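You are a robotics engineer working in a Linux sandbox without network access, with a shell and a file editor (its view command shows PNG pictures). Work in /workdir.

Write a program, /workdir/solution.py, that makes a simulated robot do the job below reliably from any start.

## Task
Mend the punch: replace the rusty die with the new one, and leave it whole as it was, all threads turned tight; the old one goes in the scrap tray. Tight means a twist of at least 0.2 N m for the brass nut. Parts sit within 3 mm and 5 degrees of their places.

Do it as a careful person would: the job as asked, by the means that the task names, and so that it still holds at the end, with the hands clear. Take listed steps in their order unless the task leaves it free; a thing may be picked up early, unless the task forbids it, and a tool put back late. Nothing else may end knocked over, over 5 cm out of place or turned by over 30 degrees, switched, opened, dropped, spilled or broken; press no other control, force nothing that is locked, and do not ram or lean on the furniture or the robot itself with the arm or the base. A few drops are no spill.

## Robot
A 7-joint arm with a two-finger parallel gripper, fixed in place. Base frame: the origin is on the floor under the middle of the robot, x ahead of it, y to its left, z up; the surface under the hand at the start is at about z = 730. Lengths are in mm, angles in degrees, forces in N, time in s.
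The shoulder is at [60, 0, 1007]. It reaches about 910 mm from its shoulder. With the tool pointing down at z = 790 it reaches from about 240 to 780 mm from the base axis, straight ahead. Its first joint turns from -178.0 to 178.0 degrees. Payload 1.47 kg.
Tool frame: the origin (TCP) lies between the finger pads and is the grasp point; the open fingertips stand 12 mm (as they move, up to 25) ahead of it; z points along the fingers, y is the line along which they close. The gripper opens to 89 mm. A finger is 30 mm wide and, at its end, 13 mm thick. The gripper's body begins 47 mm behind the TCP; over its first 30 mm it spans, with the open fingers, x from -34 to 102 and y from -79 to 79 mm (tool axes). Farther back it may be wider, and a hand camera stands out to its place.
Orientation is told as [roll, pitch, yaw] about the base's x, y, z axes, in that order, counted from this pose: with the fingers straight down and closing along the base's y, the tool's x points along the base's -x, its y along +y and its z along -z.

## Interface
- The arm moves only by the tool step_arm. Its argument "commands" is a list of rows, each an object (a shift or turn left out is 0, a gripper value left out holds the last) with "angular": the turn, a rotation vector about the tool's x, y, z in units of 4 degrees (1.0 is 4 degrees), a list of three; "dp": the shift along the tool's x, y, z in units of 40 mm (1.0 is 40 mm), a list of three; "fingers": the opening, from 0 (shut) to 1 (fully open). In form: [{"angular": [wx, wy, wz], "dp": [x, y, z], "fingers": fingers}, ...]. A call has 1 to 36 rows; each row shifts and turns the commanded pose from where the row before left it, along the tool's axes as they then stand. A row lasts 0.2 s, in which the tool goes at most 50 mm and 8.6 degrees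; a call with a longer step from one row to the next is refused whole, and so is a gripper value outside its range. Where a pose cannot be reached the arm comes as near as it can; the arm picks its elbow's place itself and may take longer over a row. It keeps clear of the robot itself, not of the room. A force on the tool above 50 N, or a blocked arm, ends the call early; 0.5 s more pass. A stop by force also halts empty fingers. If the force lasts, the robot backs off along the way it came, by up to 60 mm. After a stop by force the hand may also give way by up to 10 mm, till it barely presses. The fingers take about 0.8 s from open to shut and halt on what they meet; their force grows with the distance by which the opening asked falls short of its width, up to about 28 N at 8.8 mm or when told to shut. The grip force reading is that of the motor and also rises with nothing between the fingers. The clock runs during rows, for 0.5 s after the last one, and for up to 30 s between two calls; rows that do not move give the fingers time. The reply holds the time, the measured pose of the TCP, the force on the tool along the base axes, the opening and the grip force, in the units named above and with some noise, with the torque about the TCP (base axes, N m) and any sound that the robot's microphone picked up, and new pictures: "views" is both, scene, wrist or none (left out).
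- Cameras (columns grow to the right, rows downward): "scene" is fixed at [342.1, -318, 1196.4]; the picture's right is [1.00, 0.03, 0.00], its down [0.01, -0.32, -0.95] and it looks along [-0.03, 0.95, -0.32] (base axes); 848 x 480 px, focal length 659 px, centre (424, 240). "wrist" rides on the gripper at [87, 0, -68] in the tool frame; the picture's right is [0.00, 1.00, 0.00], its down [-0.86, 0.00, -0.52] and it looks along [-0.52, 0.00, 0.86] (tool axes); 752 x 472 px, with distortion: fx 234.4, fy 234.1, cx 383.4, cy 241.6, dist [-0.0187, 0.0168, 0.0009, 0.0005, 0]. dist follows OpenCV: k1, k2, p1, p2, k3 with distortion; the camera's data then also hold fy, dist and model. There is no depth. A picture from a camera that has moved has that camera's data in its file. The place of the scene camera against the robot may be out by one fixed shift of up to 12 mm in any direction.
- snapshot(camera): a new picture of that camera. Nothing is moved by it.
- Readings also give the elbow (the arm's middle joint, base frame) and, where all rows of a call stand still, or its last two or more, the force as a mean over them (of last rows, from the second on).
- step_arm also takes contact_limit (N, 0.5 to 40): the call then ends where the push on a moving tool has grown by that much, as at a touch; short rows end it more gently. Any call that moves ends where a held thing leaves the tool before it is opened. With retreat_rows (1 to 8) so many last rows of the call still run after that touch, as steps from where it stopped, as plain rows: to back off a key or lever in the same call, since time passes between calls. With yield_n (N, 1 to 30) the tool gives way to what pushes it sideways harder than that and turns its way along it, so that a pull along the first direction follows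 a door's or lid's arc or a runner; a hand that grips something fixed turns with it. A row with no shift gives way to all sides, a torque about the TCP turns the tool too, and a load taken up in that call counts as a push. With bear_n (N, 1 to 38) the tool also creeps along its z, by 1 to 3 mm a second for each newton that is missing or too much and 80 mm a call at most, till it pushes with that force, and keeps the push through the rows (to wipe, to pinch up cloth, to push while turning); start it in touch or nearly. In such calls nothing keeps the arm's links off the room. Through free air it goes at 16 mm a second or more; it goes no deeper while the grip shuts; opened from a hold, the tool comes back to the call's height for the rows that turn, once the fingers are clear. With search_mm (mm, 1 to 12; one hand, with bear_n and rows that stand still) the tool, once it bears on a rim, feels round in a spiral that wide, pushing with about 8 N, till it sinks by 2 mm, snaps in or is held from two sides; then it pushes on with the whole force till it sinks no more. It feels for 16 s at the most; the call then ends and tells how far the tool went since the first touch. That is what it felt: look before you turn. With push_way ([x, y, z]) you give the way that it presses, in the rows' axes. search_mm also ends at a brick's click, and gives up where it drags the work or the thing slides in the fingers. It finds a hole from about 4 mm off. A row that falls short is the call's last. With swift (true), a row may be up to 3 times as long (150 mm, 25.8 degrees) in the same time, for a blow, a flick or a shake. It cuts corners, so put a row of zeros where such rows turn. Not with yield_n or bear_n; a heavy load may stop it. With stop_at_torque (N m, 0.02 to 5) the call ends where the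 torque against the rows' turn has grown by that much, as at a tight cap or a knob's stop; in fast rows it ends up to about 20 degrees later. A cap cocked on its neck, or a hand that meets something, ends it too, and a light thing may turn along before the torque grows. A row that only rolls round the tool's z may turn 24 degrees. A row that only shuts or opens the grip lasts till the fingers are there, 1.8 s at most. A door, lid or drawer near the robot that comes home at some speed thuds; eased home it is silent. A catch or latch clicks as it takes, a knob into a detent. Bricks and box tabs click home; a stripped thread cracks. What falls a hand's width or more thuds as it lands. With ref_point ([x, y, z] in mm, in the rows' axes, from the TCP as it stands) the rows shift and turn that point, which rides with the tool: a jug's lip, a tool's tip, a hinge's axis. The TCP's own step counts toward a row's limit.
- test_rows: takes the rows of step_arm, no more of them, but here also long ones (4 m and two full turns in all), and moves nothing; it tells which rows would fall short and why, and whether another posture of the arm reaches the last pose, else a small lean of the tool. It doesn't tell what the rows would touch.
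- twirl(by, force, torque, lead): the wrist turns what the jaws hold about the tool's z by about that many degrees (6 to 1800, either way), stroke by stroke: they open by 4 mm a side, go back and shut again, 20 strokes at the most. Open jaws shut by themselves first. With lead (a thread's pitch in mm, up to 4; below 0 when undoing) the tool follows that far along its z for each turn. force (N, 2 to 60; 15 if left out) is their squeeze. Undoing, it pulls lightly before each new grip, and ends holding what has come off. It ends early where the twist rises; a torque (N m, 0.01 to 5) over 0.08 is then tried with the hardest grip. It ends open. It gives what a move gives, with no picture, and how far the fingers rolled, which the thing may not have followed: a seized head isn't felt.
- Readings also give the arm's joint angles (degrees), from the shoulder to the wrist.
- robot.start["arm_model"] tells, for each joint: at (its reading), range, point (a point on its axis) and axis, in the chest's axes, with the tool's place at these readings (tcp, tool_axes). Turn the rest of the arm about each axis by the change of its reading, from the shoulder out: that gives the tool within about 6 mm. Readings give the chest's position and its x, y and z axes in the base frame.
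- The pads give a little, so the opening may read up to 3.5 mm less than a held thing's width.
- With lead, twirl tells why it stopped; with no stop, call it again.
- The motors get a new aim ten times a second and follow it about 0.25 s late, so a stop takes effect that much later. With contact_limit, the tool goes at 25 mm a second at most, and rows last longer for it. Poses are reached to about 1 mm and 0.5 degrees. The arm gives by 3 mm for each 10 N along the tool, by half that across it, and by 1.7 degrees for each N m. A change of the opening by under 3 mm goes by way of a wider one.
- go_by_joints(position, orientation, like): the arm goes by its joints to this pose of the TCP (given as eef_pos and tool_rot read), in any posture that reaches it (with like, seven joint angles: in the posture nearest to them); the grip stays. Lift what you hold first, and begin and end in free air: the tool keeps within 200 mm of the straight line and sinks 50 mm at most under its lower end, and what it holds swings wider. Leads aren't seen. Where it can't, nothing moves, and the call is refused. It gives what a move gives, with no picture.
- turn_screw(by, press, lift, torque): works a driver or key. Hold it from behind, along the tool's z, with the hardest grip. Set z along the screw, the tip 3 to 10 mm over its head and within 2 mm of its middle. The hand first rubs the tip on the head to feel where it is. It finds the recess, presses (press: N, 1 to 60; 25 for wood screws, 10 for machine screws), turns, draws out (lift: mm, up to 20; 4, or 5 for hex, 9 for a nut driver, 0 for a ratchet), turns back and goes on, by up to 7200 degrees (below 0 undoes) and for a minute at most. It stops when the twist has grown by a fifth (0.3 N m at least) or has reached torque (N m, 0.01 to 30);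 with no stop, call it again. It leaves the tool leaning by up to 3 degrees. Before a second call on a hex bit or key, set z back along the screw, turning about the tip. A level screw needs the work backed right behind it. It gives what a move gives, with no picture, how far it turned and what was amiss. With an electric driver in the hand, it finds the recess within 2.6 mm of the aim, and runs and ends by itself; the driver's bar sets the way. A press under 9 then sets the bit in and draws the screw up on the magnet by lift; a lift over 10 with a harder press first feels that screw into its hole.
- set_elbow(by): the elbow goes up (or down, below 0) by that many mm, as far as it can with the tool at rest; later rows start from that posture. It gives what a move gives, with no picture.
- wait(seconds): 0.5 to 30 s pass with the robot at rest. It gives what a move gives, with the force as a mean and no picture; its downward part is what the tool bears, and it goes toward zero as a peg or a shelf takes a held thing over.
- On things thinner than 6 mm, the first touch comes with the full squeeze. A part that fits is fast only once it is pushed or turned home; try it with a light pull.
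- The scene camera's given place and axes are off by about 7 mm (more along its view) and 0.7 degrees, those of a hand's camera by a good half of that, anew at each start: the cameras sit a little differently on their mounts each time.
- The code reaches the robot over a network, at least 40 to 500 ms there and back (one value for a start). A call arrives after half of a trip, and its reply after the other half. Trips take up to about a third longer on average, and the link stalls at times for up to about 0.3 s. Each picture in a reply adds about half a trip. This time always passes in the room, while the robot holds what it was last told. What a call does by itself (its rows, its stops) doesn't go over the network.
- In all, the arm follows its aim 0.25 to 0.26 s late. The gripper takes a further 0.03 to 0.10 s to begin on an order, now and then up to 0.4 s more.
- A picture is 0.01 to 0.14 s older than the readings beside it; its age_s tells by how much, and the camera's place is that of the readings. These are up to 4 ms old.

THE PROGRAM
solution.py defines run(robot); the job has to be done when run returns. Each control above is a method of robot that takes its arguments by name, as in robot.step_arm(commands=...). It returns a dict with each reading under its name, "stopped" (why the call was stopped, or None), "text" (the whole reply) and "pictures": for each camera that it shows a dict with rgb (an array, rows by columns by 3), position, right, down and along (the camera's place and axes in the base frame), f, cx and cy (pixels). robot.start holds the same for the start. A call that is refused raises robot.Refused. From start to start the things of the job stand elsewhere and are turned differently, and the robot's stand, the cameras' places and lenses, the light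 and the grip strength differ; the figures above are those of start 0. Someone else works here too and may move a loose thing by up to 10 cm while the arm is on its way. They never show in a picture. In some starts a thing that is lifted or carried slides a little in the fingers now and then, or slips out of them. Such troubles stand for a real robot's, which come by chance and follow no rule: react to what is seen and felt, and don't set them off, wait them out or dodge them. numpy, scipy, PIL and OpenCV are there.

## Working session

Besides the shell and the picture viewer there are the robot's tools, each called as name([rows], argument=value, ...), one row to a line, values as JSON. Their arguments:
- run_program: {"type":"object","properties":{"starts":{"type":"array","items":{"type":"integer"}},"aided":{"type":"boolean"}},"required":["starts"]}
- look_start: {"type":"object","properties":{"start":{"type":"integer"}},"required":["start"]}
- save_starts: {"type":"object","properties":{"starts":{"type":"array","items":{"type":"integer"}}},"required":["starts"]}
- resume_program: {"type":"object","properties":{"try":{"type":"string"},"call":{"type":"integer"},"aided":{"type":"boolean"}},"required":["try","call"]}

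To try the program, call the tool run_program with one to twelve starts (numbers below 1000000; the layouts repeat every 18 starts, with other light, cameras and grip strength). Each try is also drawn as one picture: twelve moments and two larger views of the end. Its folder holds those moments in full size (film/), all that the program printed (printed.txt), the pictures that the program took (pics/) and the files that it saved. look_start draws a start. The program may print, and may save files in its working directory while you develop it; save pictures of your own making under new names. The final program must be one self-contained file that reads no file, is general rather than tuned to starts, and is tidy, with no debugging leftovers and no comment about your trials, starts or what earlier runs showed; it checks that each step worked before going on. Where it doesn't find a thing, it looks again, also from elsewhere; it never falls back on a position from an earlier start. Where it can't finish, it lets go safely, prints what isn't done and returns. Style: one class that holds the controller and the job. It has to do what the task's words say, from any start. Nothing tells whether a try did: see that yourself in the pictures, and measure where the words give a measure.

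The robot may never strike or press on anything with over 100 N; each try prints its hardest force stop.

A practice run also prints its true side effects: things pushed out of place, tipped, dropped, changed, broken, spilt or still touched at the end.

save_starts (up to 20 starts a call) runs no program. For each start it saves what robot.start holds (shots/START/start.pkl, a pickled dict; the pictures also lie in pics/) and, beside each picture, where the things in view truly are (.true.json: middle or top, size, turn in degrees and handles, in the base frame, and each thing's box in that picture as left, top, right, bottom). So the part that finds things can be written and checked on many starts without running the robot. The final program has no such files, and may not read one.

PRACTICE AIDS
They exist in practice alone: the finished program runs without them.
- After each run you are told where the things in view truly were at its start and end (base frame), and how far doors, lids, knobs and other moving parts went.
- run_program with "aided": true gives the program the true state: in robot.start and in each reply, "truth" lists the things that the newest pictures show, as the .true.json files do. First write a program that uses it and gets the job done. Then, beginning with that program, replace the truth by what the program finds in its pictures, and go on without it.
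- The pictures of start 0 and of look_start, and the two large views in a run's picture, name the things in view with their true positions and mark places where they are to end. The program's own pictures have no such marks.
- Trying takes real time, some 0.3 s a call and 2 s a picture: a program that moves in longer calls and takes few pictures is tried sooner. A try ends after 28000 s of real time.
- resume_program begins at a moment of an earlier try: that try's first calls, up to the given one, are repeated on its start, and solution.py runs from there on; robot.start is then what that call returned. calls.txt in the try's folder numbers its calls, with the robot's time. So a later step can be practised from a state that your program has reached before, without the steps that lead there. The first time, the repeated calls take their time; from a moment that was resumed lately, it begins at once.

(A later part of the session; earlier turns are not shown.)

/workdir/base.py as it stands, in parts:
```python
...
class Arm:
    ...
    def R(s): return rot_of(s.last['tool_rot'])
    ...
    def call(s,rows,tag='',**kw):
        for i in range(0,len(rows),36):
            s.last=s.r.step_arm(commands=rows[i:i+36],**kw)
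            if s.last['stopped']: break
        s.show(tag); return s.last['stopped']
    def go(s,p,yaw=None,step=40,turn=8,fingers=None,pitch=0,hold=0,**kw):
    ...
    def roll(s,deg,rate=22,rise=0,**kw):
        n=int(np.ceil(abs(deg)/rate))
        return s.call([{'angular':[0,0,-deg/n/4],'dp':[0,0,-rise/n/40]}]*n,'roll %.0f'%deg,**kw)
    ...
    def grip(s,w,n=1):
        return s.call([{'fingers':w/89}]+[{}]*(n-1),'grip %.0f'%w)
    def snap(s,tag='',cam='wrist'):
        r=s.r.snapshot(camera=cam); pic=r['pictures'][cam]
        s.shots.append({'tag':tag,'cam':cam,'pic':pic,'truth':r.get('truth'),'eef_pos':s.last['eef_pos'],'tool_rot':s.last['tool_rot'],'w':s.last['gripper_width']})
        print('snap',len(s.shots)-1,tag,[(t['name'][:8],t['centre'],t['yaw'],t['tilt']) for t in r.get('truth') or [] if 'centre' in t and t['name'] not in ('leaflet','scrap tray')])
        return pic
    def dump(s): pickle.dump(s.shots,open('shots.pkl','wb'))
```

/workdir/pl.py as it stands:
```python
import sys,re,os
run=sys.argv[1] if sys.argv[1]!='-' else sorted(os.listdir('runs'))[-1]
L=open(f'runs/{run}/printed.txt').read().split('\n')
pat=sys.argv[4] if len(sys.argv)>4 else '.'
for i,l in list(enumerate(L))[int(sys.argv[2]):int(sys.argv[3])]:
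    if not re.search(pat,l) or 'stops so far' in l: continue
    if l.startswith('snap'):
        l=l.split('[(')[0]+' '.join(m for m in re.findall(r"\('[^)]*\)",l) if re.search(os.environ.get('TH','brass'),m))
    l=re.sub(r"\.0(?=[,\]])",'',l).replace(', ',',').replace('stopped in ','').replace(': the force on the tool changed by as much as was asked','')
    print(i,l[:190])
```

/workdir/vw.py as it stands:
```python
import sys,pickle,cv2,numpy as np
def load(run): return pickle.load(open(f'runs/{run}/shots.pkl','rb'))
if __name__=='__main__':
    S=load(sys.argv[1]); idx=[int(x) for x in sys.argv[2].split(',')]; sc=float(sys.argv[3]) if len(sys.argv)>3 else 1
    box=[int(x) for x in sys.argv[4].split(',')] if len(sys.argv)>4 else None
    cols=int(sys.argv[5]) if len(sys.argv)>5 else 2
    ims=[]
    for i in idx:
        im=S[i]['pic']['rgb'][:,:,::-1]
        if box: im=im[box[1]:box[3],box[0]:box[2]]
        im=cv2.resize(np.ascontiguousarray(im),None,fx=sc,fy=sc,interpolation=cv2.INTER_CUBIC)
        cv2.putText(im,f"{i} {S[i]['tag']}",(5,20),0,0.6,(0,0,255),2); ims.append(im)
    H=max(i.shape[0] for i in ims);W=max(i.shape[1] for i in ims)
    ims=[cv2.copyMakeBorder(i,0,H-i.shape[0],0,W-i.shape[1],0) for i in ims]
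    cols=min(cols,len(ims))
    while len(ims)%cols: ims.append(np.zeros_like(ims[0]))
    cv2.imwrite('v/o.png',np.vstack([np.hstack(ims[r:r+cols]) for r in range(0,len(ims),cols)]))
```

run_program(starts=[9,3], aided=true)

```text
start 9: the program ran to its end; ended at 116 s after 116 calls; force stops 0; side effects: none; picture: runs/018_start9/film.png
truly, at the start (base frame, mm): die middle [528.0, 102.0, 739.0], turned -151.0 degrees; stripper pad middle [420.0, 290.0, 777.0], turned -90.0 degrees; punch head middle [420.0, 290.0, 795.0], turned -90.0 degrees; brass nut middle [420.0, 340.0, 803.0], turned -90.0 degrees; brass nut middle [420.0, 240.0, 803.0], turned -90.0 degrees; rusty die middle [420.0, 290.0, 761.0], turned -90.0 degrees; scrap tray top [558.0, 238.0, 734.0], turned -174.0 degrees; scrap tray middle [558.0, 238.0, 745.0], turned -174.0 degrees; leaflet middle [775.0, 332.0, 863.0], turned -86.0 degrees
truly, at the end (base frame, mm): die middle [528.0, 102.0, 739.0], turned -151.0 degrees; stripper pad middle [420.0, 290.0, 777.0], turned -90.0 degrees; punch head middle [420.0, 290.0, 796.0], turned -90.0 degrees; brass nut middle [420.0, 340.0, 803.0], turned -90.0 degrees; brass nut middle [420.0, 240.0, 804.0], turned -47.0 degrees; rusty die middle [420.0, 290.0, 761.0], turned -90.0 degrees; scrap tray top [558.0, 238.0, 734.0], turned -174.0 degrees; scrap tray middle [558.0, 238.0, 745.0], turned -174.0 degrees; leaflet middle [775.0, 332.0, 863.0], turned -86.0 degrees
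V 14 25 -35:[20 -1  0][24  0  2]0.03 w16.4/6(0) -35:[21  0  0][24  0  2]0.02 w16.4/6 -35:[23 -1  0][24  0  2]0.07 w16.8/5 -31:[19  0  6][24  0  2]-0.06 w17.9/8 -27:[23 -3  4][23  0  1]-0.08 w18.3/8(0) -23:[23 -4  5][23  0  1]-0.16 w18.3/9 -19:[23 -5  4][23  0  0]-0.17 w18.3/10 -15:[24 -5  5][24  0  0]-0.06 w17.6/8 -11:[27 -7  2][24  0 -1]-0.20 w16.1/5(0) -7:[27 -6  2][25  0 -1]-0.23 w14.5/2 -2:[24 -6  2][24  0 -1]0.03 w15.8/5 2:[22 -6  0][24  0 -1]0.02 w17.6/7 6:[24 -6  0][23  0 -1]-0.10 w18.9/10(0) 9:[25 -6  0][23  0 -1]-0.15 w18.9/10 13:[24 -6  0][23 -1 -1]-0.20 w17.9/8 18:[24 -7  0][24  0 -1]-0.18 w15.9/5 22:[25 -5  1][25  0 -1]-0.18 w15.0/2(0) 26:[25 -6  0][25 -1 -1]-0.17 w13.9/1 30:[26 -5  0][25 -1 -1]-0.18 w13.5/0 34:[22 -5 -1][23  0  0]0.04 w17.6/7 38:[24 -5  1][23 -1  0]-0.08 w19.0/9(0) nut 0.0
V 11 36 -34:[30 -3 -8][26  1  2]0.13 w11.7/2(0) -34:[33 -2 -6][26  1  2]0.17 w11.7/2 -34:[32 -1 -2][26  0  2]0.15 w11.7/2 -30:[35 -4 -2][25  0  2]-0.07 w11.4/1 -27:[33 -4  1][26 -1  2]-0.17 w10.7/0(0) -23:[33 -5  4][26  0  2]-0.20 w10.3/0 -19:[35 -5  4][26  0  1]-0.18 w10.3/0 -14:[34 -6  5][27  0  0]-0.14 w10.8/0 -10:[36 -6  4][27  0  0]-0.11 w11.4/0(0) -6:[35 -6  3][27  1 -2]-0.08 w10.4/0 -2:[37 -6  2][27  1 -2]-0.09 w10.5/0 2:[35 -7  1][27  1 -2]-0.08 w9.8/0 7:[35 -7  0][27  0 -2]-0.03 w10.1/0(0) 10:[ 34 -10  -4][27 -1 -2]-0.05 w9.7/0 15:[ 35 -11  -7][27 -1 -2]-0.05 w9.7/0 18:[ 36 -13 -11][27 -2 -2]-0.15 w9.7/0 22:[ 34 -14 -12][27 -3 -2]-0.15 w9.7/0(0) 26:[ 35 -13 -14][26 -4 -2]-0.16 w9.7/0 30:[ 33 -13 -15][26 -5 -2]-0.14 w10.3/0 34:[ 34 -12 -16][26 -5 -1]-0.12 w9.8/0 39:[ 35 -12 -16][26 -6 -1]-0.10 w9.8/0(0) nut 0.0
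S 22 1 -95:[-17  -6  23][2 0]0.04 w27.0(0) -95:[ 4  1 11][2 0]0.10 w27.0 -95:[ 7 -1 18][2 0]0.02 w27.0 -95:[11 -1 15][1 0]-0.05 w27.0 -92:[11 -4 20][1 0]-0.35 w27.0(0) -88:[ 7 -3 24][1 0]-0.37 w27.0 -84:[ 8 -2 21][2 0]-0.34 w27.0 -79:[ 9 -1 21][3 0]-0.24 w26.5 -76:[ 9 -4 20][4 0]-0.45 w25.9(0) -72:[10 -3 22][4 0]-0.51 w26.4 -68:[13  0 19][4 0]-0.47 w26.4 -64:[15 -1 19][4 0]-0.44 w26.4 -60:[15 -3 21][4 0]-0.40 w26.4(10) -56:[16 -3 22][4 0]-0.40 w26.4 -52:[14 -2 23][4 0]-0.46 w26.4 -48:[18 -4 19][3 0]-0.41 w26.4 -43:[16 -4 22][3 0]-0.24 w26.4(28) -39:[15 -3 23][3 0]-0.23 w26.4 -35:[15 -4 21][3 0]-0.29 w26.4 -31:[12 -2 26][3 0]-0.30 w26.4 -27:[14 -5 21][3 0]-0.24 w26.4(46) nut 46.0

start 3: the program ran to its end; ended at 88 s after 93 calls; force stops 0; side effects: none; picture: runs/018_start3/film.png
truly, at the start (base frame, mm): die middle [529.0, 530.0, 739.0], turned -103.0 degrees; stripper pad middle [339.0, 537.0, 777.0], turned -45.0 degrees; punch head middle [339.0, 537.0, 795.0], turned -45.0 degrees; brass nut middle [304.0, 573.0, 803.0], turned -45.0 degrees; brass nut middle [375.0, 502.0, 803.0], turned -45.0 degrees; rusty die middle [339.0, 537.0, 761.0], turned -45.0 degrees; scrap tray top [240.0, 792.0, 734.0], turned -45.0 degrees
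truly, at the end (base frame, mm): die middle [529.0, 530.0, 739.0], turned -103.0 degrees; stripper pad middle [339.0, 537.0, 777.0], turned -45.0 degrees; punch head middle [339.0, 537.0, 796.0], turned -45.0 degrees; brass nut middle [304.0, 573.0, 803.0], turned -45.0 degrees; brass nut middle [375.0, 502.0, 804.0], turned -5.0 degrees; rusty die middle [339.0, 537.0, 761.0], turned -45.0 degrees; scrap tray top [240.0, 792.0, 734.0], turned -45.0 degrees; scrap tray middle [240.0, 792.0, 745.0], turned -45.0 degrees; leaflet middle [496.0, 851.0, 863.0], turned -58.0 degrees
V 14 25 -34:[23 -6  1][26  0  1]0.05 w15.6/4(0) -34:[22 -4 -1][26  0  1]0.10 w15.6/4 -34:[23 -3  1][26  0  1]0.12 w15.6/4 -30:[22 -4  1][25  0  1]0.02 w16.5/7 -26:[23 -4 -1][24  0  1]-0.06 w17.5/8(0) -22:[21 -4  0][24 -1  1]-0.09 w17.2/10 -18:[24 -6  2][25  0  1]-0.01 w16.0/5 -14:[23 -4  4][25 -1  1]-0.09 w15.6/4 -10:[21 -4  5][25  0  0]-0.13 w15.0/3(0) -5:[ 1 -1  1][28  5 -1]-0.04 w14.4/1 nut 0.0
V 11 36 -34:[ 32  -6 -12][26  2  0]0.11 w12.6/3(0) -34:[ 32  -6 -10][26  2  0]0.12 w12.5/3 -34:[ 34  -6 -12][26  2  1]0.09 w12.5/3 -29:[34 -6 -9][26  1  0]0.18 w12.9/4 -25:[35 -8 -4][25  0  1]0.14 w12.9/6(0) -22:[31 -7 -2][25  0  1]0.06 w13.5/7 -18:[32 -7  0][25 -1  1]-0.06 w14.3/8 -14:[32 -7  1][25 -1  1]-0.19 w14.0/8 -10:[32 -6  1][26 -1  1]-0.20 w12.7/5(0) -6:[31 -5  1][26 -1  1]-0.18 w11.9/2 -2:[35 -8  2][26 -2  1]-0.15 w10.8/2 3:[32 -6  3][26 -1  1]-0.14 w10.0/0 7:[34 -4  6][26 -1  0]-0.15 w9.5/0(0) 11:[1 0 1][27 -1  0]0.03 w13.5/0 nut 0.0
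S 22 1 -95:[-17  -3  18][3 0]0.15 w27.4(0) -95:[ 4  1 12][3 0]0.02 w27.4 -95:[ 8  3 14][2 0]0.00 w27.4 -95:[10  1 17][2 0]-0.06 w27.4 -92:[11  0 18][2 0]-0.41 w27.4(0) -88:[10 -1 20][1 0]-0.32 w27.4 -84:[ 8  0 22][2 0]-0.34 w27.0 -80:[ 7 -1 22][3 0]-0.33 w27.0 -76:[ 9 -1 21][4 0]-0.47 w26.8(0) -72:[11 -2 20][4 0]-0.59 w26.8 -68:[13 -3 20][4 0]-0.42 w26.8 -64:[14 -2 21][4 0]-0.53 w26.8 -60:[14 -4 20][4 0]-0.44 w26.8(12) -56:[14 -5 22][4 0]-0.36 w26.8 -51:[15 -5 21][3 0]-0.38 w26.8 -47:[15 -3 22][3 0]-0.32 w26.8 -43:[14 -4 22][3 0]-0.23 w26.8(29) -39:[14 -5 22][3 0]-0.24 w26.8 -35:[14 -6 22][3 0]-0.22 w26.8 -31:[14 -5 23][3 0]-0.23 w26.8 -27:[14 -4 23][ 3 -1]-0.20 w26.8(46) nut 46.0
```

```bash
cd /workdir; cp main.py old_brace_test.py; python vw.py 007_start0 0,1,2,3 1.0; python - <<'EOF'
from vw import load
S=load('007_start0')
for i,s in enumerate(S[:8]): print(i,s['tag'],s['eef_pos'],s['tool_rot'],s['w'])
print(S[0]['truth'])
EOF
```

```text
0 cal [304.6, 431.8, 959.4] [-0.1, 0.1, -45.0] 88.6
1 cal [327.0, 410.0, 879.2] [-0.1, 0.1, -45.0] 88.6
2 cal [281.2, 409.4, 882.4] [0.3, 0.4, -134.9] 88.6
3 cal [283.2, 453.8, 879.0] [0.3, 0.1, 135.1] 88.6
4 cal [282.5, 452.7, 849.7] [-0.2, -0.4, 134.6] 88.6
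5 cal [281.7, 409.2, 850.0] [0.2, -0.1, -134.8] 88.6
6 cal [326.1, 410.0, 849.4] [-0.2, 0.1, -45.1] 88.6
7 stroke [339.0, 396.1, 821.8] [-0.2, -0.1, 99.8] 34.9
[{'name': 'die', 'centre': [464.0, 469.0, 739.0], 'size': [60.0, 50.0, 18.0], 'yaw': -152.0, 'tilt': 0, 'foot_top_z': [730.0, 748.0]}, {'name': 'stripper pad', 'centre': [304.0, 431.0, 777.0], 'size': [128.0, 50.0, 14.0], 'yaw': -45.0, 'tilt': 0, 'foot_top_z': [770.0, 784.0]}, {'name': 'punch head', 'centre': [304.0, 431.0, 795.0], 'size': [128.0, 44.0, 45.0], 'yaw': -45.0, 'tilt': 0, 'foot_top_z': [773.0, 818.0]}, {'name': 'brass nut', 'centre': [269.0, 467.0, 803.0], 'size': [27.0, 27.0, 15.0], 'yaw': -45.0, 'tilt': 0, 'foot_top_z': [796.0, 811.0]}, {'name': 'brass nut', 'centre': [339.0, 396.0, 803.0], 'size': [27.0, 27.0, 15.0], 'yaw': -45.0, 'tilt': 0, 'foot_top_z': [796.0, 811.0]}, {'name': 'rusty die', 'centre': [304.0, 431.0, 761.0], 'size': [60.0, 50.0, 18.0], 'yaw': -45.0, 'tilt': 0, 'foot_top_z': [752.0, 770.0]}, {'name': 'scrap tray', 'top': [205.0, 686.0, 734.0], 'size': [120.0, 100.0], 'yaw': -45.0}, {'name': 'leaflet', 'centre': [579.0, 583.0, 863.0], 'size': [420.0, 193.0, 265.0], 'yaw': -47.0, 'tilt': 0, 'foot_top_z': [730.0, 995.0]}, {'name': 'scrap tray', 'centre': [205.0, 686.0, 745.0], 'size': [130.0, 110.0, 30.0], 'yaw': -45.0, 'tilt': 0, 'foot_top_z': [730.0, 760.0]}]
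```

View /workdir/v/o.png

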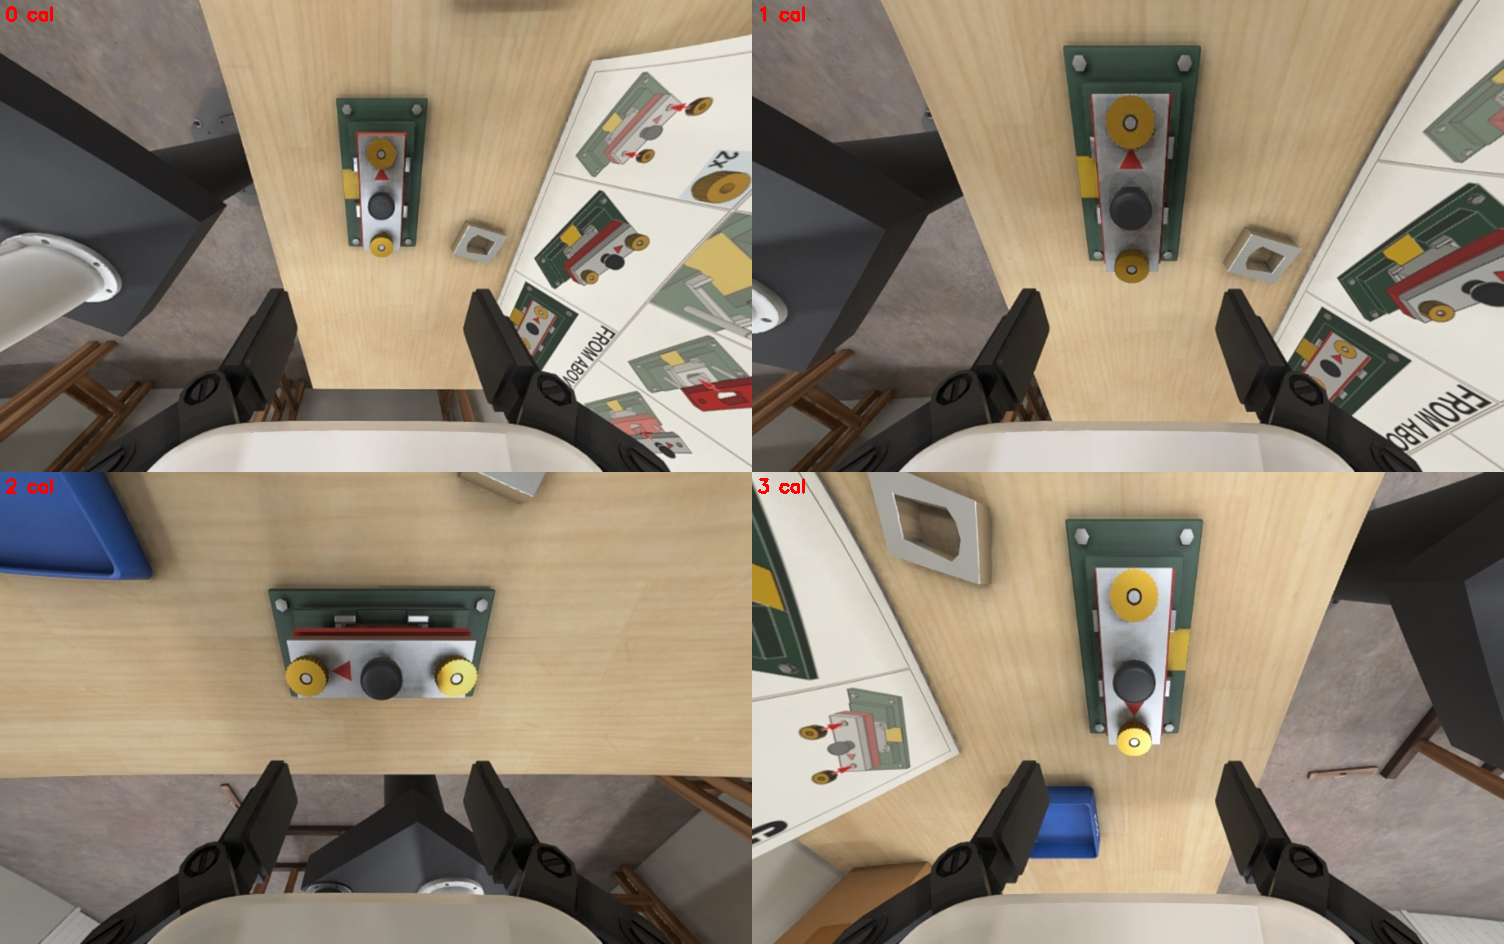

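```bash
cd /workdir; cat > job1.py <<'EOF'
def unit(deg): return np.array([np.cos(np.radians(deg)),np.sin(np.radians(deg)),0])
class Job(Arm):
    def setup(s,c,Y):
        s.Y=Y; s.c=np.array([c[0],c[1],0.]); s.u=unit(Y); s.v=unit(Y+90)
    def P(s,x,y,z): return s.c+s.u*x+s.v*y+Z*z
    def truth(s,name,near=None):
        t=[t for t in s.r.snapshot(camera='wrist')['truth'] if t['name']==name and 'centre' in t]
        if near is not None: t.sort(key=lambda t:np.linalg.norm(np.array(t['centre'])[:2]-near[:2]))
        print('truth',t[0]); return t[0]
    def brace(s,X,press):
        N=s.P(X,0,0); sx=np.sign(X)
        def axes():
            A=s.R[:,0]*sx; A[2]=0; A/=np.linalg.norm(A); return np.array([A,np.cross(Z,A),Z])
        s.go(s.P(X,0,826),s.Y-95,fingers=35/89,turn=8); s.go(s.P(X,0,825))
        A=axes(); s.call([{'angular':(s.R.T@(A[1]*4-A[0]*3)/4).tolist()},{'fingers':0},{}],ref_point=[0,0,18])
        for i in range(20):
            A=axes(); F=A@s.last['force']; q=A@(s.p+s.R@[0,0,18.]-N)
            e=np.array([(3-q[0])*0.9 if i<4 or i>6 else (F[0]-0.7*press)*0.3,F[1]*0.15,np.clip((F[2]-press)*0.35,-5,5)])
            s.call([{'angular':(s.R.T@Z*(0 if i<6 else 5)/4).tolist(),'dp':(s.R.T@A.T@e/40).tolist()}],ref_point=[0,0,18])
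        s.call([{'dp':(s.R.T@(np.array(s.last['force'])/2.5)/40).tolist()},{'fingers':35/89}])
    def runs_free(s,X):
        s.go(s.P(X,0,823),fingers=35/89); s.go(s.P(X,0,823)); s.grip(0,2)
        st=s.roll(42,rate=6,stop_at_torque=0.14); s.grip(35)
        return not st
    def rewind(s,q):
        d=s.last['joint angles'][6]-q
        n=int(np.ceil(abs(d)/23)); return [{'angular':[0,0,-d/n/4]}]*n
    def unscrew(s,X):
        s.go(s.P(X,0,860),s.Y,fingers=35/89); s.go(s.P(X,0,835)); s.go(s.P(X,0,823),step=5,contact_limit=6)
        for press in (0,20,24,28):
            if press: s.brace(X,press)
            else: s.grip(0,2); s.roll(75,rate=5); s.grip(35)
            if s.runs_free(X): break
        z=823.5
        for k in range(12):
            s.call(s.rewind(150),'rewind'); s.go(s.P(X,0,z))
            s.call([{'fingers':0},{}]+[{'angular':[0,0,-300/13/4],'dp':[0,0,-1.25/13/40]}]*13,'stroke'); z+=1.25
            if k>=5:
                p=s.p
                if not s.go(p+Z*12,step=3,contact_limit=5): return
                s.go(p)
            s.grip(35)
def run(robot):
    a=Job(robot); T={t['name']:t for t in robot.start['truth']}
    a.setup(T['punch head']['centre'],T['punch head']['yaw']); P=a.P; Y=a.Y
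    a.go(P(0,0,950),Y)
    for X,spot in ((50,(135,-30)),(-50,(135,20))):
        a.go(P(X,0,880)); a.unscrew(X); a.go(a.p+Z*25); a.go(P(*spot,860),Y); a.snap('nut in hand')
        a.go(P(*spot,768)); a.go(P(*spot,750),step=3,contact_limit=3); a.grip(40); a.go(P(*spot,860)); a.snap('nut down')
    a.go(P(30,0,880),Y,fingers=1); a.snap('nuts off'); a.snap('nuts off','scene')
    a.dump()
EOF
cat base.py job1.py > solution.py
```

```text
(no output)
```

run_program(starts=[0,3], aided=true)

```text
start 0: the program ran to its end; ended at 256 s after 162 calls; force stops 0; side effects: none; picture: runs/019_start0/film.png
truly, at the start (base frame, mm): die middle [464.0, 469.0, 739.0], turned -152.0 degrees; stripper pad middle [304.0, 431.0, 777.0], turned -45.0 degrees; punch head middle [304.0, 431.0, 795.0], turned -45.0 degrees; brass nut middle [269.0, 467.0, 803.0], turned -45.0 degrees; brass nut middle [339.0, 396.0, 803.0], turned -45.0 degrees; rusty die middle [304.0, 431.0, 761.0], turned -45.0 degrees; scrap tray top [205.0, 686.0, 734.0], turned -45.0 degrees
truly, at the end (base frame, mm): die middle [464.0, 469.0, 739.0], turned -152.0 degrees; stripper pad middle [305.0, 431.0, 777.0], turned -45.0 degrees; punch head middle [305.0, 431.0, 795.0], turned -45.0 degrees; brass nut middle [415.0, 350.0, 737.0], turned -91.0 degrees; brass nut middle [378.0, 316.0, 737.0], turned -29.0 degrees; rusty die middle [304.0, 431.0, 761.0], turned -45.0 degrees; scrap tray top [205.0, 686.0, 734.0], turned -45.0 degrees; leaflet middle [579.0, 583.0, 863.0], turned -47.0 degrees; scrap tray middle [205.0, 686.0, 745.0], turned -45.0 degrees
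w 34.5 0.0 q 83.4 135.3 
stroke | 244.0 [268.0, 465.7, 832.2] [0.2, 0.0, 45.1] F [-2.7, -1.2, -0.4] T [-0.02, 0.04, -0.02] w 25.7 28.0 q 41.4 -151.0 
go [268.  465.7 844.2] | 245.4 [269.3, 465.5, 844.8] [0.1, -0.2, 44.9] F [0.1, 0.5, -0.6] T [0.0, 0.0, 0.02] w 25.7 27.6 q 41.0 -151.3 
go [269.3 465.5 869.8] | 246.2 [268.4, 464.9, 869.9] [-0.2, 0.2, 44.8] F [0.7, 0.5, -1.3] T [0.02, 0.04, -0.01] w 25.7 27.6 q 40.4 -152.2 
go [413.6 349.7 860. ] | 249.3 [414.7, 351.3, 859.3] [0.0, -0.4, -44.6] F [-0.8, -0.4, -0.2] T [-0.02, 0.0, -0.02] w 25.7 28.1 q 34.1 -87.7 
snap 2 nut in hand [('die', [464.0, 469.0, 739.0], -152.0, 0), ('stripper', [305.0, 431.0, 777.0], -45.0, 0), ('punch he', [305.0, 431.0, 795.0], -45.0, 0), ('brass nu', [416.0, 350.0, 839.0], -91.0, 0), ('brass nu', [378.0, 316.0, 737.0], -29.0, 0), ('rusty di', [304.0, 431.0, 761.0], -45.0, 0)]
go [413.6 349.7 768. ] | 250.7 [414.3, 347.5, 769.3] [0.2, 0.2, -44.8] F [0.0, -0.7, -0.8] T [-0.02, -0.02, 0.0] w 25.7 28.5 q 36.4 -87.1 
go [413.6 349.7 750. ] | 252.3 [413.8, 350.4, 758.2] [0.1, 0.2, -44.8] F [0.2, -0.1, 0.2] T [0.01, 0.0, 0.03] w 25.7 28.3 q 36.8 -86.5 STOP stopped in row 5: the force on the tool changed by as much as was aske
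grip 40 | 253.3 [413.7, 351.8, 758.1] [0.1, 0.2, -44.8] F [0.01, 0.02, 0.01] T [0.0, -0.02, -0.01] w 39.2 0.1 q 36.8 -86.4 
go [413.6 349.7 860. ] | 254.6 [413.6, 349.4, 857.6] [0.2, -0.2, -44.7] F [0.2, -0.4, -0.3] T [0.0, -0.02, 0.01] w 39.2 0.1 q 34.9 -88.1 
snap 3 nut down [('die', [464.0, 469.0, 739.0], -152.0, 0), ('stripper', [305.0, 431.0, 777.0], -45.0, 0), ('punch he', [305.0, 431.0, 795.0], -45.0, 0), ('brass nu', [415.0, 350.0, 737.0], -91.0, 0), ('brass nu', [378.0, 316.0, 737.0], -29.0, 0), ('rusty di', [304.0, 431.0, 761.0], -45.0, 0)]
go [325.2 409.8 880. ] | 256.0 [327.5, 410.5, 880.8] [-0.1, 0.2, -45.3] F [0.2, -0.3, -0.7] T [-0.03, 0.02, 0.01] w 88.7 0.0 q 41.9 -75.5 
snap 4 nuts off [('die', [464.0, 469.0, 739.0], -152.0, 0), ('stripper', [305.0, 431.0, 777.0], -45.0, 0), ('punch he', [305.0, 431.0, 795.0], -45.0, 0), ('brass nu', [415.0, 350.0, 737.0], -91.0, 0), ('brass nu', [378.0, 316.0, 737.0], -29.0, 0), ('rusty di', [304.0, 431.0, 761.0], -45.0, 0)]
snap 5 nuts off [('die', [464.0, 469.0, 739.0], -152.0, 0), ('stripper', [305.0, 431.0, 777.0], -45.0, 0), ('punch he', [305.0, 431.0, 795.0], -45.0, 0), ('brass nu', [415.0, 350.0, 737.0], -91.0, 0), ('brass nu', [378.0, 316.0, 737.0], -29.0, 0), ('rusty di', [304.0, 431.0, 761.0], -45.0, 0)]

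start 3: the program ran to its end; ended at 296 s after 191 calls; force stops 0; side effects: none; picture: runs/019_start3/film.png
truly, at the start (base frame, mm): die middle [529.0, 530.0, 739.0], turned -103.0 degrees; stripper pad middle [339.0, 537.0, 777.0], turned -45.0 degrees; punch head middle [339.0, 537.0, 795.0], turned -45.0 degrees; brass nut middle [304.0, 573.0, 803.0], turned -45.0 degrees; brass nut middle [375.0, 502.0, 803.0], turned -45.0 degrees; rusty die middle [339.0, 537.0, 761.0], turned -45.0 degrees; scrap tray top [240.0, 792.0, 734.0], turned -45.0 degrees
truly, at the end (base frame, mm): die middle [529.0, 530.0, 739.0], turned -103.0 degrees; stripper pad middle [340.0, 538.0, 777.0], turned -45.0 degrees; punch head middle [340.0, 538.0, 795.0], turned -45.0 degrees; brass nut middle [448.0, 455.0, 737.0], turned -120.0 degrees; brass nut middle [414.0, 420.0, 737.0], turned -32.0 degrees; rusty die middle [339.0, 537.0, 761.0], turned -45.0 degrees; scrap tray top [240.0, 792.0, 734.0], turned -45.0 degrees; scrap tray middle [240.0, 792.0, 745.0], turned -45.0 degrees; leaflet middle [496.0, 851.0, 863.0], turned -58.0 degrees
35.2 0.0 q 79.2 125.4 
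stroke | 282.7 [303.5, 572.8, 832.3] [-0.1, 0.0, 54.5] F [1.7, 2.1, -1.0] T [0.05, -0.1, 0.01] w 25.9 22.2 q 37.5 -149.6 
go [303.5 572.8 844.3] | 284.1 [302.7, 573.3, 843.6] [-0.1, 0.1, 54.3] F [-0.1, 0.4, -1.3] T [0.03, 0.0, 0.0] w 25.9 22.2 q 37.5 -149.8 
go [302.7 573.3 868.6] | 285.2 [303.6, 572.5, 868.2] [-0.1, 0.2, 54.2] F [0.1, 0.0, -0.8] T [-0.01, -0.02, 0.03] w 25.9 21.7 q 37.1 -150.6 
go [448.6 455.7 860. ] | 288.5 [448.3, 456.5, 859.7] [0.2, 0.3, -44.7] F [0.2, -0.2, -0.1] T [0.0, 0.0, -0.04] w 25.9 22.3 q 31.9 -77.5 
snap 2 nut in hand [('die', [529.0, 530.0, 739.0], -103.0, 0), ('stripper', [340.0, 538.0, 777.0], -45.0, 0), ('punch he', [340.0, 538.0, 795.0], -45.0, 0), ('brass nu', [449.0, 456.0, 839.0], -119.0, 1), ('brass nu', [414.0, 420.0, 737.0], -32.0, 0), ('rusty di', [339.0, 537.0, 761.0], -45.0, 0)]
go [448.6 455.7 768. ] | 290.0 [449.1, 456.6, 767.6] [0.2, -0.1, -45.1] F [0.0, -0.5, -0.8] T [0.05, 0.04, -0.03] w 25.9 22.1 q 33.6 -74.6 
go [448.6 455.7 750. ] | 291.9 [448.0, 455.3, 757.8] [0.1, -0.2, -45.1] F [0.0, 0.1, 0.3] T [0.03, 0.04, 0.0] w 25.9 22.2 q 33.8 -74.2 STOP stopped in row 6: the force on the tool changed by as much as was aske
grip 40 | 292.9 [448.2, 455.3, 757.8] [-0.2, 0.2, -45.1] F [-0.19, -0.06, -0.15] T [0.01, 0.01, 0.01] w 39.5 0.0 q 33.4 -74.6 
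go [448.6 455.7 860. ] | 294.2 [448.5, 455.4, 860.3] [0.1, -0.1, -45.0] F [1.5, 0.3, -0.3] T [0.0, -0.01, -0.05] w 39.5 0.1 q 31.5 -76.6 
snap 3 nut down [('die', [529.0, 530.0, 739.0], -103.0, 0), ('stripper', [340.0, 538.0, 777.0], -45.0, 0), ('punch he', [340.0, 538.0, 795.0], -45.0, 0), ('brass nu', [448.0, 455.0, 737.0], -120.0, 0), ('brass nu', [414.0, 420.0, 737.0], -32.0, 0), ('rusty di', [339.0, 537.0, 761.0], -45.0, 0)]
go [360.2 515.8 880. ] | 295.8 [359.9, 515.0, 881.2] [0.0, -0.2, -44.9] F [-1.1, 0.1, 0.6] T [0.02, 0.04, -0.02] w 88.9 0.1 q 39.9 -66.2 
snap 4 nuts off [('die', [529.0, 530.0, 739.0], -103.0, 0), ('stripper', [340.0, 538.0, 777.0], -45.0, 0), ('punch he', [340.0, 538.0, 795.0], -45.0, 0), ('brass nu', [448.0, 455.0, 737.0], -120.0, 0), ('brass nu', [414.0, 420.0, 737.0], -32.0, 0), ('rusty di', [339.0, 537.0, 761.0], -45.0, 0)]
snap 5 nuts off [('die', [529.0, 530.0, 739.0], -103.0, 0), ('stripper', [340.0, 538.0, 777.0], -45.0, 0), ('punch he', [340.0, 538.0, 795.0], -45.0, 0), ('brass nu', [448.0, 455.0, 737.0], -120.0, 0), ('brass nu', [414.0, 420.0, 737.0], -32.0, 0), ('rusty di', [339.0, 537.0, 761.0], -45.0, 0)]
```

```bash
cd /workdir; python pl.py 019_start3 0 100 | cut -c1-170; tail -3 runs/019_start0/calls.txt | cut -c1-200
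```

```text
0 go [339. 537. 950.] | 2.6 [338.7,536.5,949.5] [-0.3,0,-44.9] F [-0.6,-0.2,-0.2] T [0.01,-0.04,0.02] w 88.9 0.2 q 53.0 -68.9 
1 go [374.4 501.6 880. ] | 3.9 [374.8,502.2,880] [0.3,0.1,-45] F [0.1,-0.6,-0.3] T [0,0.03,0.01] w 88.9 0.1 q 48.3 -73.0 
2 go [374.4 501.6 860. ] | 4.8 [374.1,501.4,860.7] [-0.1,-0.2,-45] F [0.9,0.1,-0.3] T [0.01,-0.02,-0.01] w 35.2 0.1 q 50.2 -73.4 
3 go [374.4 501.6 835. ] | 5.8 [375,502.3,835] [-0.1,0.1,-45] F [0.2,-0.1,-0.1] T [-0.01,-0.01,-0.01] w 35.2 0.2 q 50.0 -73.2 
4 go [374.4 501.6 823. ] | 7.1 [373.8,501.9,822.5] [-0.1,0.1,-45] F [0.4,-0.4,0.2] T [-0.01,0.03,-0.01] w 35.2 0.1 q 50.0 -73.0 
5 grip 0 | 8.4 [374.4,502.3,823.8] [0.1,0.1,-45] F [1.04,1.18,0.5] T [0.02,0.01,0] w 26.8 22.1 q 50.0 -73.0 
6 roll 75 | 12.1 [374.2,501.6,822.6] [0,-0.1,29.5] F [-0.5,-0.4,0.1] T [0.01,-0.02,-0.22] w 25.9 21.5 q 39.0 -141.3 
7 grip 35 | 13.2 [374.2,501.6,822.6] [0,-0.1,30.1] F [-0.26,0.03,-0.33] T [0.02,-0.01,0.02] w 35.1 0.0 q 38.9 -141.8 
8 go [374.4 501.6 823. ] | 14.0 [374.2,501.7,823.5] [0,-0.1,30.1] F [0.3,-0.1,-0.4] T [0.01,0,0.01] w 35.1 0.2 q 38.9 -141.9 
9 go [374.4 501.6 823. ] | 14.9 [374.1,501.7,822.5] [0,-0.1,30.1] F [0.1,-0.3,-0.1] T [-0.02,0.02,0.02] w 35.1 0.0 q 38.9 -141.8 
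10 grip 0 | 16.2 [374,501.7,822.5] [0,-0.1,30.1] F [-0.11,0.07,0.15] T [0.01,0,0] w 26.2 22.1 q 38.9 -141.8 
11 roll 42 | 17.2 [374.1,501.7,822.5] [0,-0.1,31.6] F [1,0.1,0.6] T [-0.01,0.01,0.17] w 26.2 21.4 q 38.5 -143.1 STOP row 2: the torque grew by the amount asked; the comma
12 grip 35 | 18.3 [374,501.7,822.5] [0,-0.1,31.4] F [0.11,-0.21,-0.1] T [-0.01,0.06,-0.05] w 35.3 0.1 q 38.5 -142.9 
13 go [374.4 501.6 826. ] | 23.6 [373.9,501.8,827.5] [0.1,0.1,-140.2] F [-0.1,0.6,0.4] T [-0.04,0.02,0.01] w 35.3 0.1 q 63.6 15.4 
14 go [374.4 501.6 825. ] | 24.4 [374.9,501.5,824.3] [0.1,0,-140.2] F [0.4,-0.2,0.1] T [0.01,-0.03,-0.02] w 35.3 0.1 q 63.5 15.3 
15  | 25.9 [374.5,503.2,824.8] [2.7,-4,-140.3] F [-1.97,0.52,1.1] T [0.04,0.07,-0.03] w 27.1 21.4 q 63.9 16.6 
16  | 26.8 [375.5,504.1,823.3] [2.7,-4.2,-140.4] F [-5.4,-6.5,7.9] T [-0.08,0.16,-0.08] w 27.1 21.6 q 63.8 16.6 
17  | 27.7 [375.9,504.1,822.8] [2.4,-4.2,-140.1] F [-9.4,-11.1,16.2] T [0.06,0.34,0.05] w 27.1 21.7 q 64.8 15.4 
18  | 28.6 [376.1,504.3,822.7] [2.2,-4.3,-140] F [-11.4,-14.6,18.6] T [0.16,0.4,0.14] w 27.1 21.5 q 64.7 15.1 
19  | 29.4 [376.3,504.4,822.6] [2.1,-4.4,-139.9] F [-15.4,-15.7,19] T [0.17,0.45,0.12] w 27.1 21.9 q 64.5 14.9 
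20  | 30.3 [376,504.1,822.6] [2.1,-3,-140.1] F [0.4,4,11.1] T [0.27,0.16,0.08] w 27.1 21.9 q 65.0 15.4 
21  | 31.2 [375.8,503.9,822.4] [2.1,-2.5,-140.3] F [5.6,5.8,12.3] T [0.32,0.05,0.03] w 27.1 22.1 q 65.2 15.8 
22  | 32.1 [375.6,503.8,822.3] [2.1,-2.2,-136] F [4.8,5.2,15.5] T [0.41,-0.03,-0.33] w 27.1 21.7 q 64.7 12.1 
23  | 33.1 [375.9,504.6,822.1] [2.1,-2.1,-131.1] F [4,4.9,16.9] T [0.42,-0.02,-0.31] w 27.1 21.5 q 64.0 7.8 
24  | 34.0 [376.4,505.4,822.1] [2,-2,-125.7] F [3.8,4.3,19.5] T [0.49,0.08,-0.32] w 26.9 21.7 q 63.2 3.1 
25  | 34.8 [376.4,505.9,822.1] [1.8,-1.7,-120.9] F [4.4,7.8,18.7] T [0.45,0.02,-0.35] w 26.2 21.6 q 62.4 -1.2 
26  | 35.7 [375.8,505.9,822] [1.8,-1.5,-116] F [7.2,10,17.1] T [0.53,0.01,-0.37] w 26.2 21.6 q 61.7 -5.6 
27  | 36.6 [375.5,505.8,822] [1.8,-1.6,-111.1] F [4.8,10.6,18.7] T [0.52,0,-0.46] w 26.2 22.0 q 61.0 -9.9 
28  | 37.5 [375.2,505.9,821.8] [1.7,-1.6,-105.8] F [5.2,12,17.5] T [0.53,0.07,-0.42] w 26.2 21.8 q 60.1 -14.6 
29  | 38.4 [374.8,505.8,821.8] [1.7,-1.4,-100.8] F [6.5,13.4,17.6] T [0.47,0.06,-0.33] w 26.2 21.9 q 59.2 -19.2 
30  | 39.3 [374.4,505.7,822] [1.5,-1.5,-95.7] F [4.9,12.7,20.4] T [0.52,0.12,-0.3] w 26.2 21.7 q 58.4 -23.8 
31  | 40.2 [374.1,505.5,821.8] [1.4,-1.6,-90.6] F [4.9,12.8,20.6] T [0.32,0.28,-0.24] w 26.2 21.8 q 57.4 -28.4 
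32  | 41.1 [374,505.6,821.6] [1.4,-1.6,-85.5] F [1.7,12.6,21.4] T [0.47,0.23,-0.19] w 26.2 22.1 q 56.6 -32.9 
33  | 42.0 [373.7,505.4,821.7] [1.4,-1.6,-80.3] F [4.1,15.2,18.3] T [0.4,0.27,-0.21] w 26.2 21.9 q 55.7 -37.6 
34  | 43.0 [373.3,505.3,821.9] [1.2,-1.7,-75.1] F [0.7,14.4,19.9] T [0.24,0.31,-0.15] w 26.2 21.8 q 54.9 -42.3 
35  | 43.9 [373.1,505.1,821.9] [1.2,-1.6,-70] F [-0.1,14.7,19.6] T [0.32,0.26,-0.18] w 26.2 21.7 q 53.9 -47.0 
36  | 45.4 [372.7,503.5,820.5] [0.7,-2.5,-69.9] F [-0.9,4.2,11.9] T [0.31,0.07,-0.03] w 34.8 1.2 q 54.1 -46.9 
37 go [374.4 501.6 823. ] | 46.9 [374.1,500.2,820.8] [-0.1,-0.5,-70] F [-0.4,4.1,11.7] T [0.21,0.15,-0.06] w 33.3 1.3 q 52.3 -48.8 
38 go [374.4 501.6 823. ] | 48.4 [375.4,500.5,820.6] [-0.1,-0.3,-69.8] F [1.7,2.9,7.1] T [0.13,0.05,-0.05] w 33.0 0.1 q 52.0 -49.2 
39 grip 0 | 49.7 [375.5,499.8,821] [-0.1,-0.4,-70.2] F [-0.21,0.77,9.24] T [0.15,0.02,-0.01] w 26.0 22.4 q 52.1 -48.9 
40 roll 42 | 50.7 [375.6,499.8,821] [0,-0.3,-67.9] F [-1.5,0.9,-0.7] T [0.04,0.02,0.02] w 26.0 21.4 q 51.6 -51.0 STOP row 2: the torque grew by the amount asked; the comm
41 grip 35 | 51.8 [375.6,499.7,820.9] [-0.1,-0.3,-67.9] F [-0.14,0.23,-0.01] T [0,0.01,0.02] w 35.1 0.0 q 51.6 -51.0 
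42 go [374.4 501.6 826. ] | 54.5 [375.1,501.6,825.9] [0,-0.1,-140] F [-0.1,0.4,-0.1] T [-0.01,0.01,-0.02] w 35.1 0.1 q 61.8 15.9 
43 go [374.4 501.6 825. ] | 55.4 [373.5,502.3,824.7] [0,-0.1,-139.9] F [0,0.2,0] T [0,-0.03,-0.01] w 35.1 0.0 q 61.8 15.9 
44  | 57.4 [374.1,503.1,824.7] [3,-3.6,-140.2] F [0.67,-0.91,0.24] T [-0.03,-0.03,0.02] w 27.1 22.1 q 62.7 17.7 
45  | 58.3 [375,503.8,824] [2.9,-4,-140] F [-5.3,-7.7,7.3] T [-0.06,0.19,-0.01] w 27.1 21.9 q 62.4 17.3 
46  | 59.2 [376.2,504.4,822.8] [2.4,-3.9,-139.7] F [-8.8,-12.3,14.7] T [0.04,0.3,0.14] w 26.9 21.8 q 62.0 16.7 
47  | 60.1 [376.5,504.6,822.6] [2.2,-3.9,-139.5] F [-10.4,-15,20.3] T [0.18,0.41,0.24] w 26.9 21.5 q 61.8 16.3 
48  | 61.0 [376.8,504.6,822.3] [1.9,-3.8,-139.4] F [-12.4,-17.7,22.9] T [0.26,0.51,0.31] w 26.9 22.3 q 61.6 16.0 
49  | 61.9 [376.5,504.4,822.3] [2.2,-2.3,-140] F [5.3,7.2,10.8] T [0.25,0.03,0.04] w 26.9 21.7 q 62.2 17.2 
50  | 62.7 [376.4,504.2,822.1] [2.2,-1.9,-140] F [4.1,4.5,17.4] T [0.2,-0.02,0.03] w 26.3 22.0 q 62.4 17.4 
51  | 63.6 [375.9,503.9,822] [1.9,-1.4,-135.6] F [9.4,7.2,17.9] T [0.32,-0.11,-0.07] w 26.3 21.8 q 61.7 13.4 
52  | 64.5 [375.7,503.9,821.9] [1.8,-1.4,-130.7] F [5.4,4.5,21.4] T [0.38,0.02,-0.21] w 26.3 22.1 q 60.9 9.0 
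53  | 65.4 [375.7,504,821.8] [1.6,-1.5,-125.7] F [3,1.6,25.1] T [0.5,0.14,-0.23] w 26.3 21.7 q 60.0 4.4 
54  | 66.3 [375.5,504.1,821.8] [1.6,-1.5,-120.8] F [3.8,2.6,23.8] T [0.48,0.17,-0.22] w 26.3 22.3 q 60.9 -0.7 
55  | 67.3 [375.4,504.2,821.8] [1.4,-1.6,-115.6] F [2.3,1.7,23.6] T [0.35,0.07,-0.21] w 26.3 22.0 q 60.0 -5.5 
56  | 68.1 [375,504.7,821.8] [1.3,-1.7,-110.8] F [2.6,0.5,25.5] T [0.48,0.31,-0.25] w 25.8 22.2 q 59.2 -9.8 
57  | 69.0 [374.8,504.8,821.9] [1.3,-1.8,-105.7] F [0.2,-0.5,23.7] T [0.45,0.26,-0.3] w 25.8 21.8 q 58.4 -14.3 
58  | 69.9 [374.7,505,821.9] [1.2,-1.9,-100.8] F [0.4,-3.1,25.9] T [0.54,0.32,-0.42] w 25.8 21.7 q 57.6 -18.7 
59  | 70.8 [374.5,505.1,821.9] [1,-1.9,-96.1] F [-0.1,-1.3,24.5] T [0.49,0.33,-0.37] w 25.8 22.1 q 56.8 -23.0 
60  | 71.7 [374.3,505.2,821.8] [1.1,-2.1,-90.8] F [-0.1,-0.9,23.4] T [0.28,0.44,-0.28] w 25.8 22.2 q 56.1 -27.6 
61  | 72.5 [374.1,505.2,821.7] [1,-2.2,-85.6] F [-0.8,-2,25] T [0.27,0.33,-0.25] w 25.8 21.7 q 55.2 -32.2 
62  | 73.4 [373.8,505.2,821.7] [1,-2.3,-80.7] F [-0.5,-0.1,24.2] T [0.29,0.42,-0.3] w 25.8 22.0 q 54.5 -36.5 
63  | 74.3 [373.8,505.4,821.6] [0.9,-2.4,-75.9] F [-1.6,0.6,25] T [0.3,0.52,-0.31] w 25.8 22.5 q 53.8 -40.7 
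64  | 75.2 [373.5,505.4,821.6] [0.8,-2.5,-70.7] F [0.6,0.4,24.8] T [0.19,0.52,-0.31] w 25.8 21.7 q 53.0 -45.3 
65  | 76.5 [370.1,503.7,820.8] [0.8,-2.9,-70.1] F [-0.2,3,9] T [0.21,0.15,-0.07] w 34.0 1.5 q 53.2 -45.3 
66 go [374.4 501.6 823. ] | 77.9 [373.9,500.4,820.7] [0,-0.7,-69.8] F [-0.4,2.2,6.8] T [0.1,0.1,0.03] w 34.0 0.4 q 51.0 -48.0 
67 go [374.4 501.6 823. ] | 79.2 [374.6,500.3,820.5] [-0.1,-0.1,-70] F [-0.6,0.7,4.8] T [0.09,-0.02,0.01] w 33.0 0.1 q 50.6 -48.3 
68 grip 0 | 80.7 [375.6,499.8,821] [-0.4,-0.1,-69.9] F [0.18,-0.33,5.17] T [0,-0.06,0.01] w 26.0 21.9 q 50.3 -48.7 
69 roll 42 | 82.8 [376.9,500.9,821.3] [-0.2,0.1,-28.1] F [2.6,4.8,1.5] T [0.05,-0.14,-0.04] w 26.0 22.6 q 43.4 -86.7 
70 grip 35 | 84.3 [376.9,501,821.3] [-0.2,0.1,-28] F [0.23,-0.08,0] T [-0.02,0,0.02] w 35.3 0.0 q 43.4 -86.7 
71 rewind | 87.2 [375.9,499.2,820.3] [0.1,0.2,95.1] F [-0.1,3.6,5.9] T [0.13,-0.06,0.07] w 35.3 0.7 q 79.1 131.0 
72 go [374.4 501.6 823.5] | 88.1 [375.6,499.3,820.4] [0.2,0.5,95] F [1.1,0.5,3.1] T [0.06,-0.1,0.02] w 35.5 0.3 q 79.2 131.3 
73 stroke | 92.0 [372.9,501,822.2] [0,0.3,35.2] F [-0.2,0.8,2.8] T [0.13,0.06,-0.04] w 26.3 22.3 q 33.8 -144.1 
74 grip 35 | 93.1 [373.6,500.6,820.9] [-0.1,0.3,35.3] F [0.21,-0.03,1.11] T [0.01,-0.01,-0.02] w 35.3 0.0 q 33.8 -144.2 
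75 rewind | 96.5 [374.3,500,821.2] [0.5,0.2,101] F [0,-0.2,0] T [0.01,0.02,0.04] w 35.3 0.1 q 78.3 125.6 
76 go [374.4 501.6 824.8] | 97.4 [373.5,501.2,824.7] [-0.2,0,101.1] F [-0.4,-0.3,0.3] T [0.01,0.05,0.03] w 35.3 0.1 q 78.7 125.9 
77 stroke | 101.3 [374.1,501.9,825.3] [-0.3,-0.2,41.4] F [0.1,-0.8,0] T [0.04,0,-0.04] w 26.6 21.4 q 32.7 -149.3 
78 grip 35 | 102.4 [373.9,502.1,825.4] [-0.3,-0.2,41.3] F [0.35,-0.3,-0.02] T [-0.04,0.01,0] w 34.9 0.2 q 32.7 -149.3 
79 rewind | 105.8 [373.3,502.1,826] [0,0,101.7] F [-0.3,0.4,-0.5] T [-0.02,0.03,0.01] w 34.9 0.0 q 79.1 125.1 
80 go [374.4 501.6 826. ] | 106.7 [374.6,500.8,826.1] [0,0,101.9] F [0.3,-0.6,-0.2] T [0.03,0,0.01] w 34.9 0.1 q 78.9 124.8 
81 stroke | 110.6 [374,501.4,827.3] [-0.1,0,42.1] F [-1.7,-0.6,0.2] T [-0.03,0.07,-0.01] w 26.9 22.3 q 32.5 -150.3 
82 grip 35 | 111.7 [375,501.4,827.4] [-0.1,-0.1,42.1] F [-0.66,-0.23,-0.03] T [0.02,0.01,-0.02] w 34.8 0.2 q 32.5 -150.3 
83 rewind | 115.2 [373.9,501.6,827] [-0.1,0,101.2] F [-0.7,0,-0.2] T [-0.03,-0.01,0.01] w 34.8 0.1 q 79.2 125.6 
84 go [374.4 501.6 827.2] | 116.1 [374.4,501.4,827.3] [-0.2,0,101.4] F [0.5,0.5,0.7] T [0.02,-0.01,-0.02] w 34.8 0.0 q 79.1 125.4 
85 stroke | 120.1 [374.2,501.6,828.4] [0.1,0,41.9] F [-1.9,0,-2.4] T [0.02,0.01,-0.04] w 26.7 21.7 q 32.8 -150.5 
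86 grip 35 | 121.2 [375.4,501.5,829.7] [0.1,0,41.4] F [-0.89,-0.06,-0.81] T [-0.04,0,0.03] w 34.8 0.1 q 32.8 -150.2 
87 rewind | 124.7 [375.3,500.9,828.2] [0,0.1,101.1] F [-0.1,-0.1,0.5] T [0.02,-0.03,0] w 34.8 0.1 q 78.3 126.0 
88 go [374.4 501.6 828.5] | 125.6 [373.8,502.7,828.6] [0,0.1,101.5] F [0.2,0.3,-0.7] T [0.02,0,-0.01] w 34.8 0.0 q 78.3 125.9 
89 stroke | 129.5 [374.8,502.3,829.8] [0,-0.2,41.9] F [2.8,2.7,-0.7] T [0.03,-0.09,-0.03] w 27.0 21.5 q 33.9 -151.2 
90 grip 35 | 130.6 [374.2,502.5,829.9] [0.1,-0.2,41.5] F [0.88,0.52,-0.59] T [0.01,0.02,-0.03] w 34.9 0.1 q 34.0 -150.7 
91 rewind | 134.0 [374.1,502.2,829.9] [0.1,-0.1,100.7] F [1,0,1.1] T [-0.03,-0.02,0.03] w 34.9 0.0 q 79.0 126.0 
92 go [374.4 501.6 829.8] | 134.9 [373.9,501.8,830] [0.1,-0.1,101] F [0.3,0.2,-0.3] T [-0.02,0,-0.01] w 34.9 0.1 q 79.0 125.8 
93 stroke | 138.9 [374.5,502,831.4] [-0.1,0,40.8] F [0.1,1.2,0.7] T [-0.05,0.02,-0.03] w 26.2 22.0 q 33.3 -149.7 
94 go [374.5 502.  843.4] | 140.1 [374.5,502,831.4] [-0.1,-0.1,40.8] F [-0.4,0.3,-0.7] T [0.03,0,0] w 26.2 21.9 q 33.3 -149.6 STOP row 3: the force on the tool changed by
95 go [374.5 502.  831.4] | 141.0 [374.5,502,831.4] [-0.1,-0.1,40.7] F [-0.1,0.4,0.3] T [0,0.04,-0.02] w 26.2 22.0 q 33.3 -149.5 
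96 grip 35 | 142.1 [374.5,502,831.4] [-0.1,-0.1,40.7] F [-0.04,-0.04,0.21] T [-0.01,0,-0.02] w 34.6 0.1 q 33.3 -149.5 
97 rewind | 145.7 [374.5,501.5,831.4] [0.2,0.1,101.1] F [-0.5,-0.4,0.3] T [0,0.02,-0.03] w 34.6 0.0 q 77.6 126.4 
98 go [374.4 501.6 831. ] | 146.6 [374.5,501.1,830.8] [-0.2,0,101.2] F [-0.8,-0.7,0.1] T [0,-0.01,-0.04] w 34.6 0.2 q 77.9 126.4 
99 stroke | 150.5 [374.5,501.6,832.7] [0.1,-0.1,41.4] F [-0.7,0.4,-0.4] T [-0.01,-0.03,0.01] w 26.5 22.0 q 32.0 -149.8 
160 256.0 s step_arm
161 256.1 s snapshot
162 256.2 s snapshot
```

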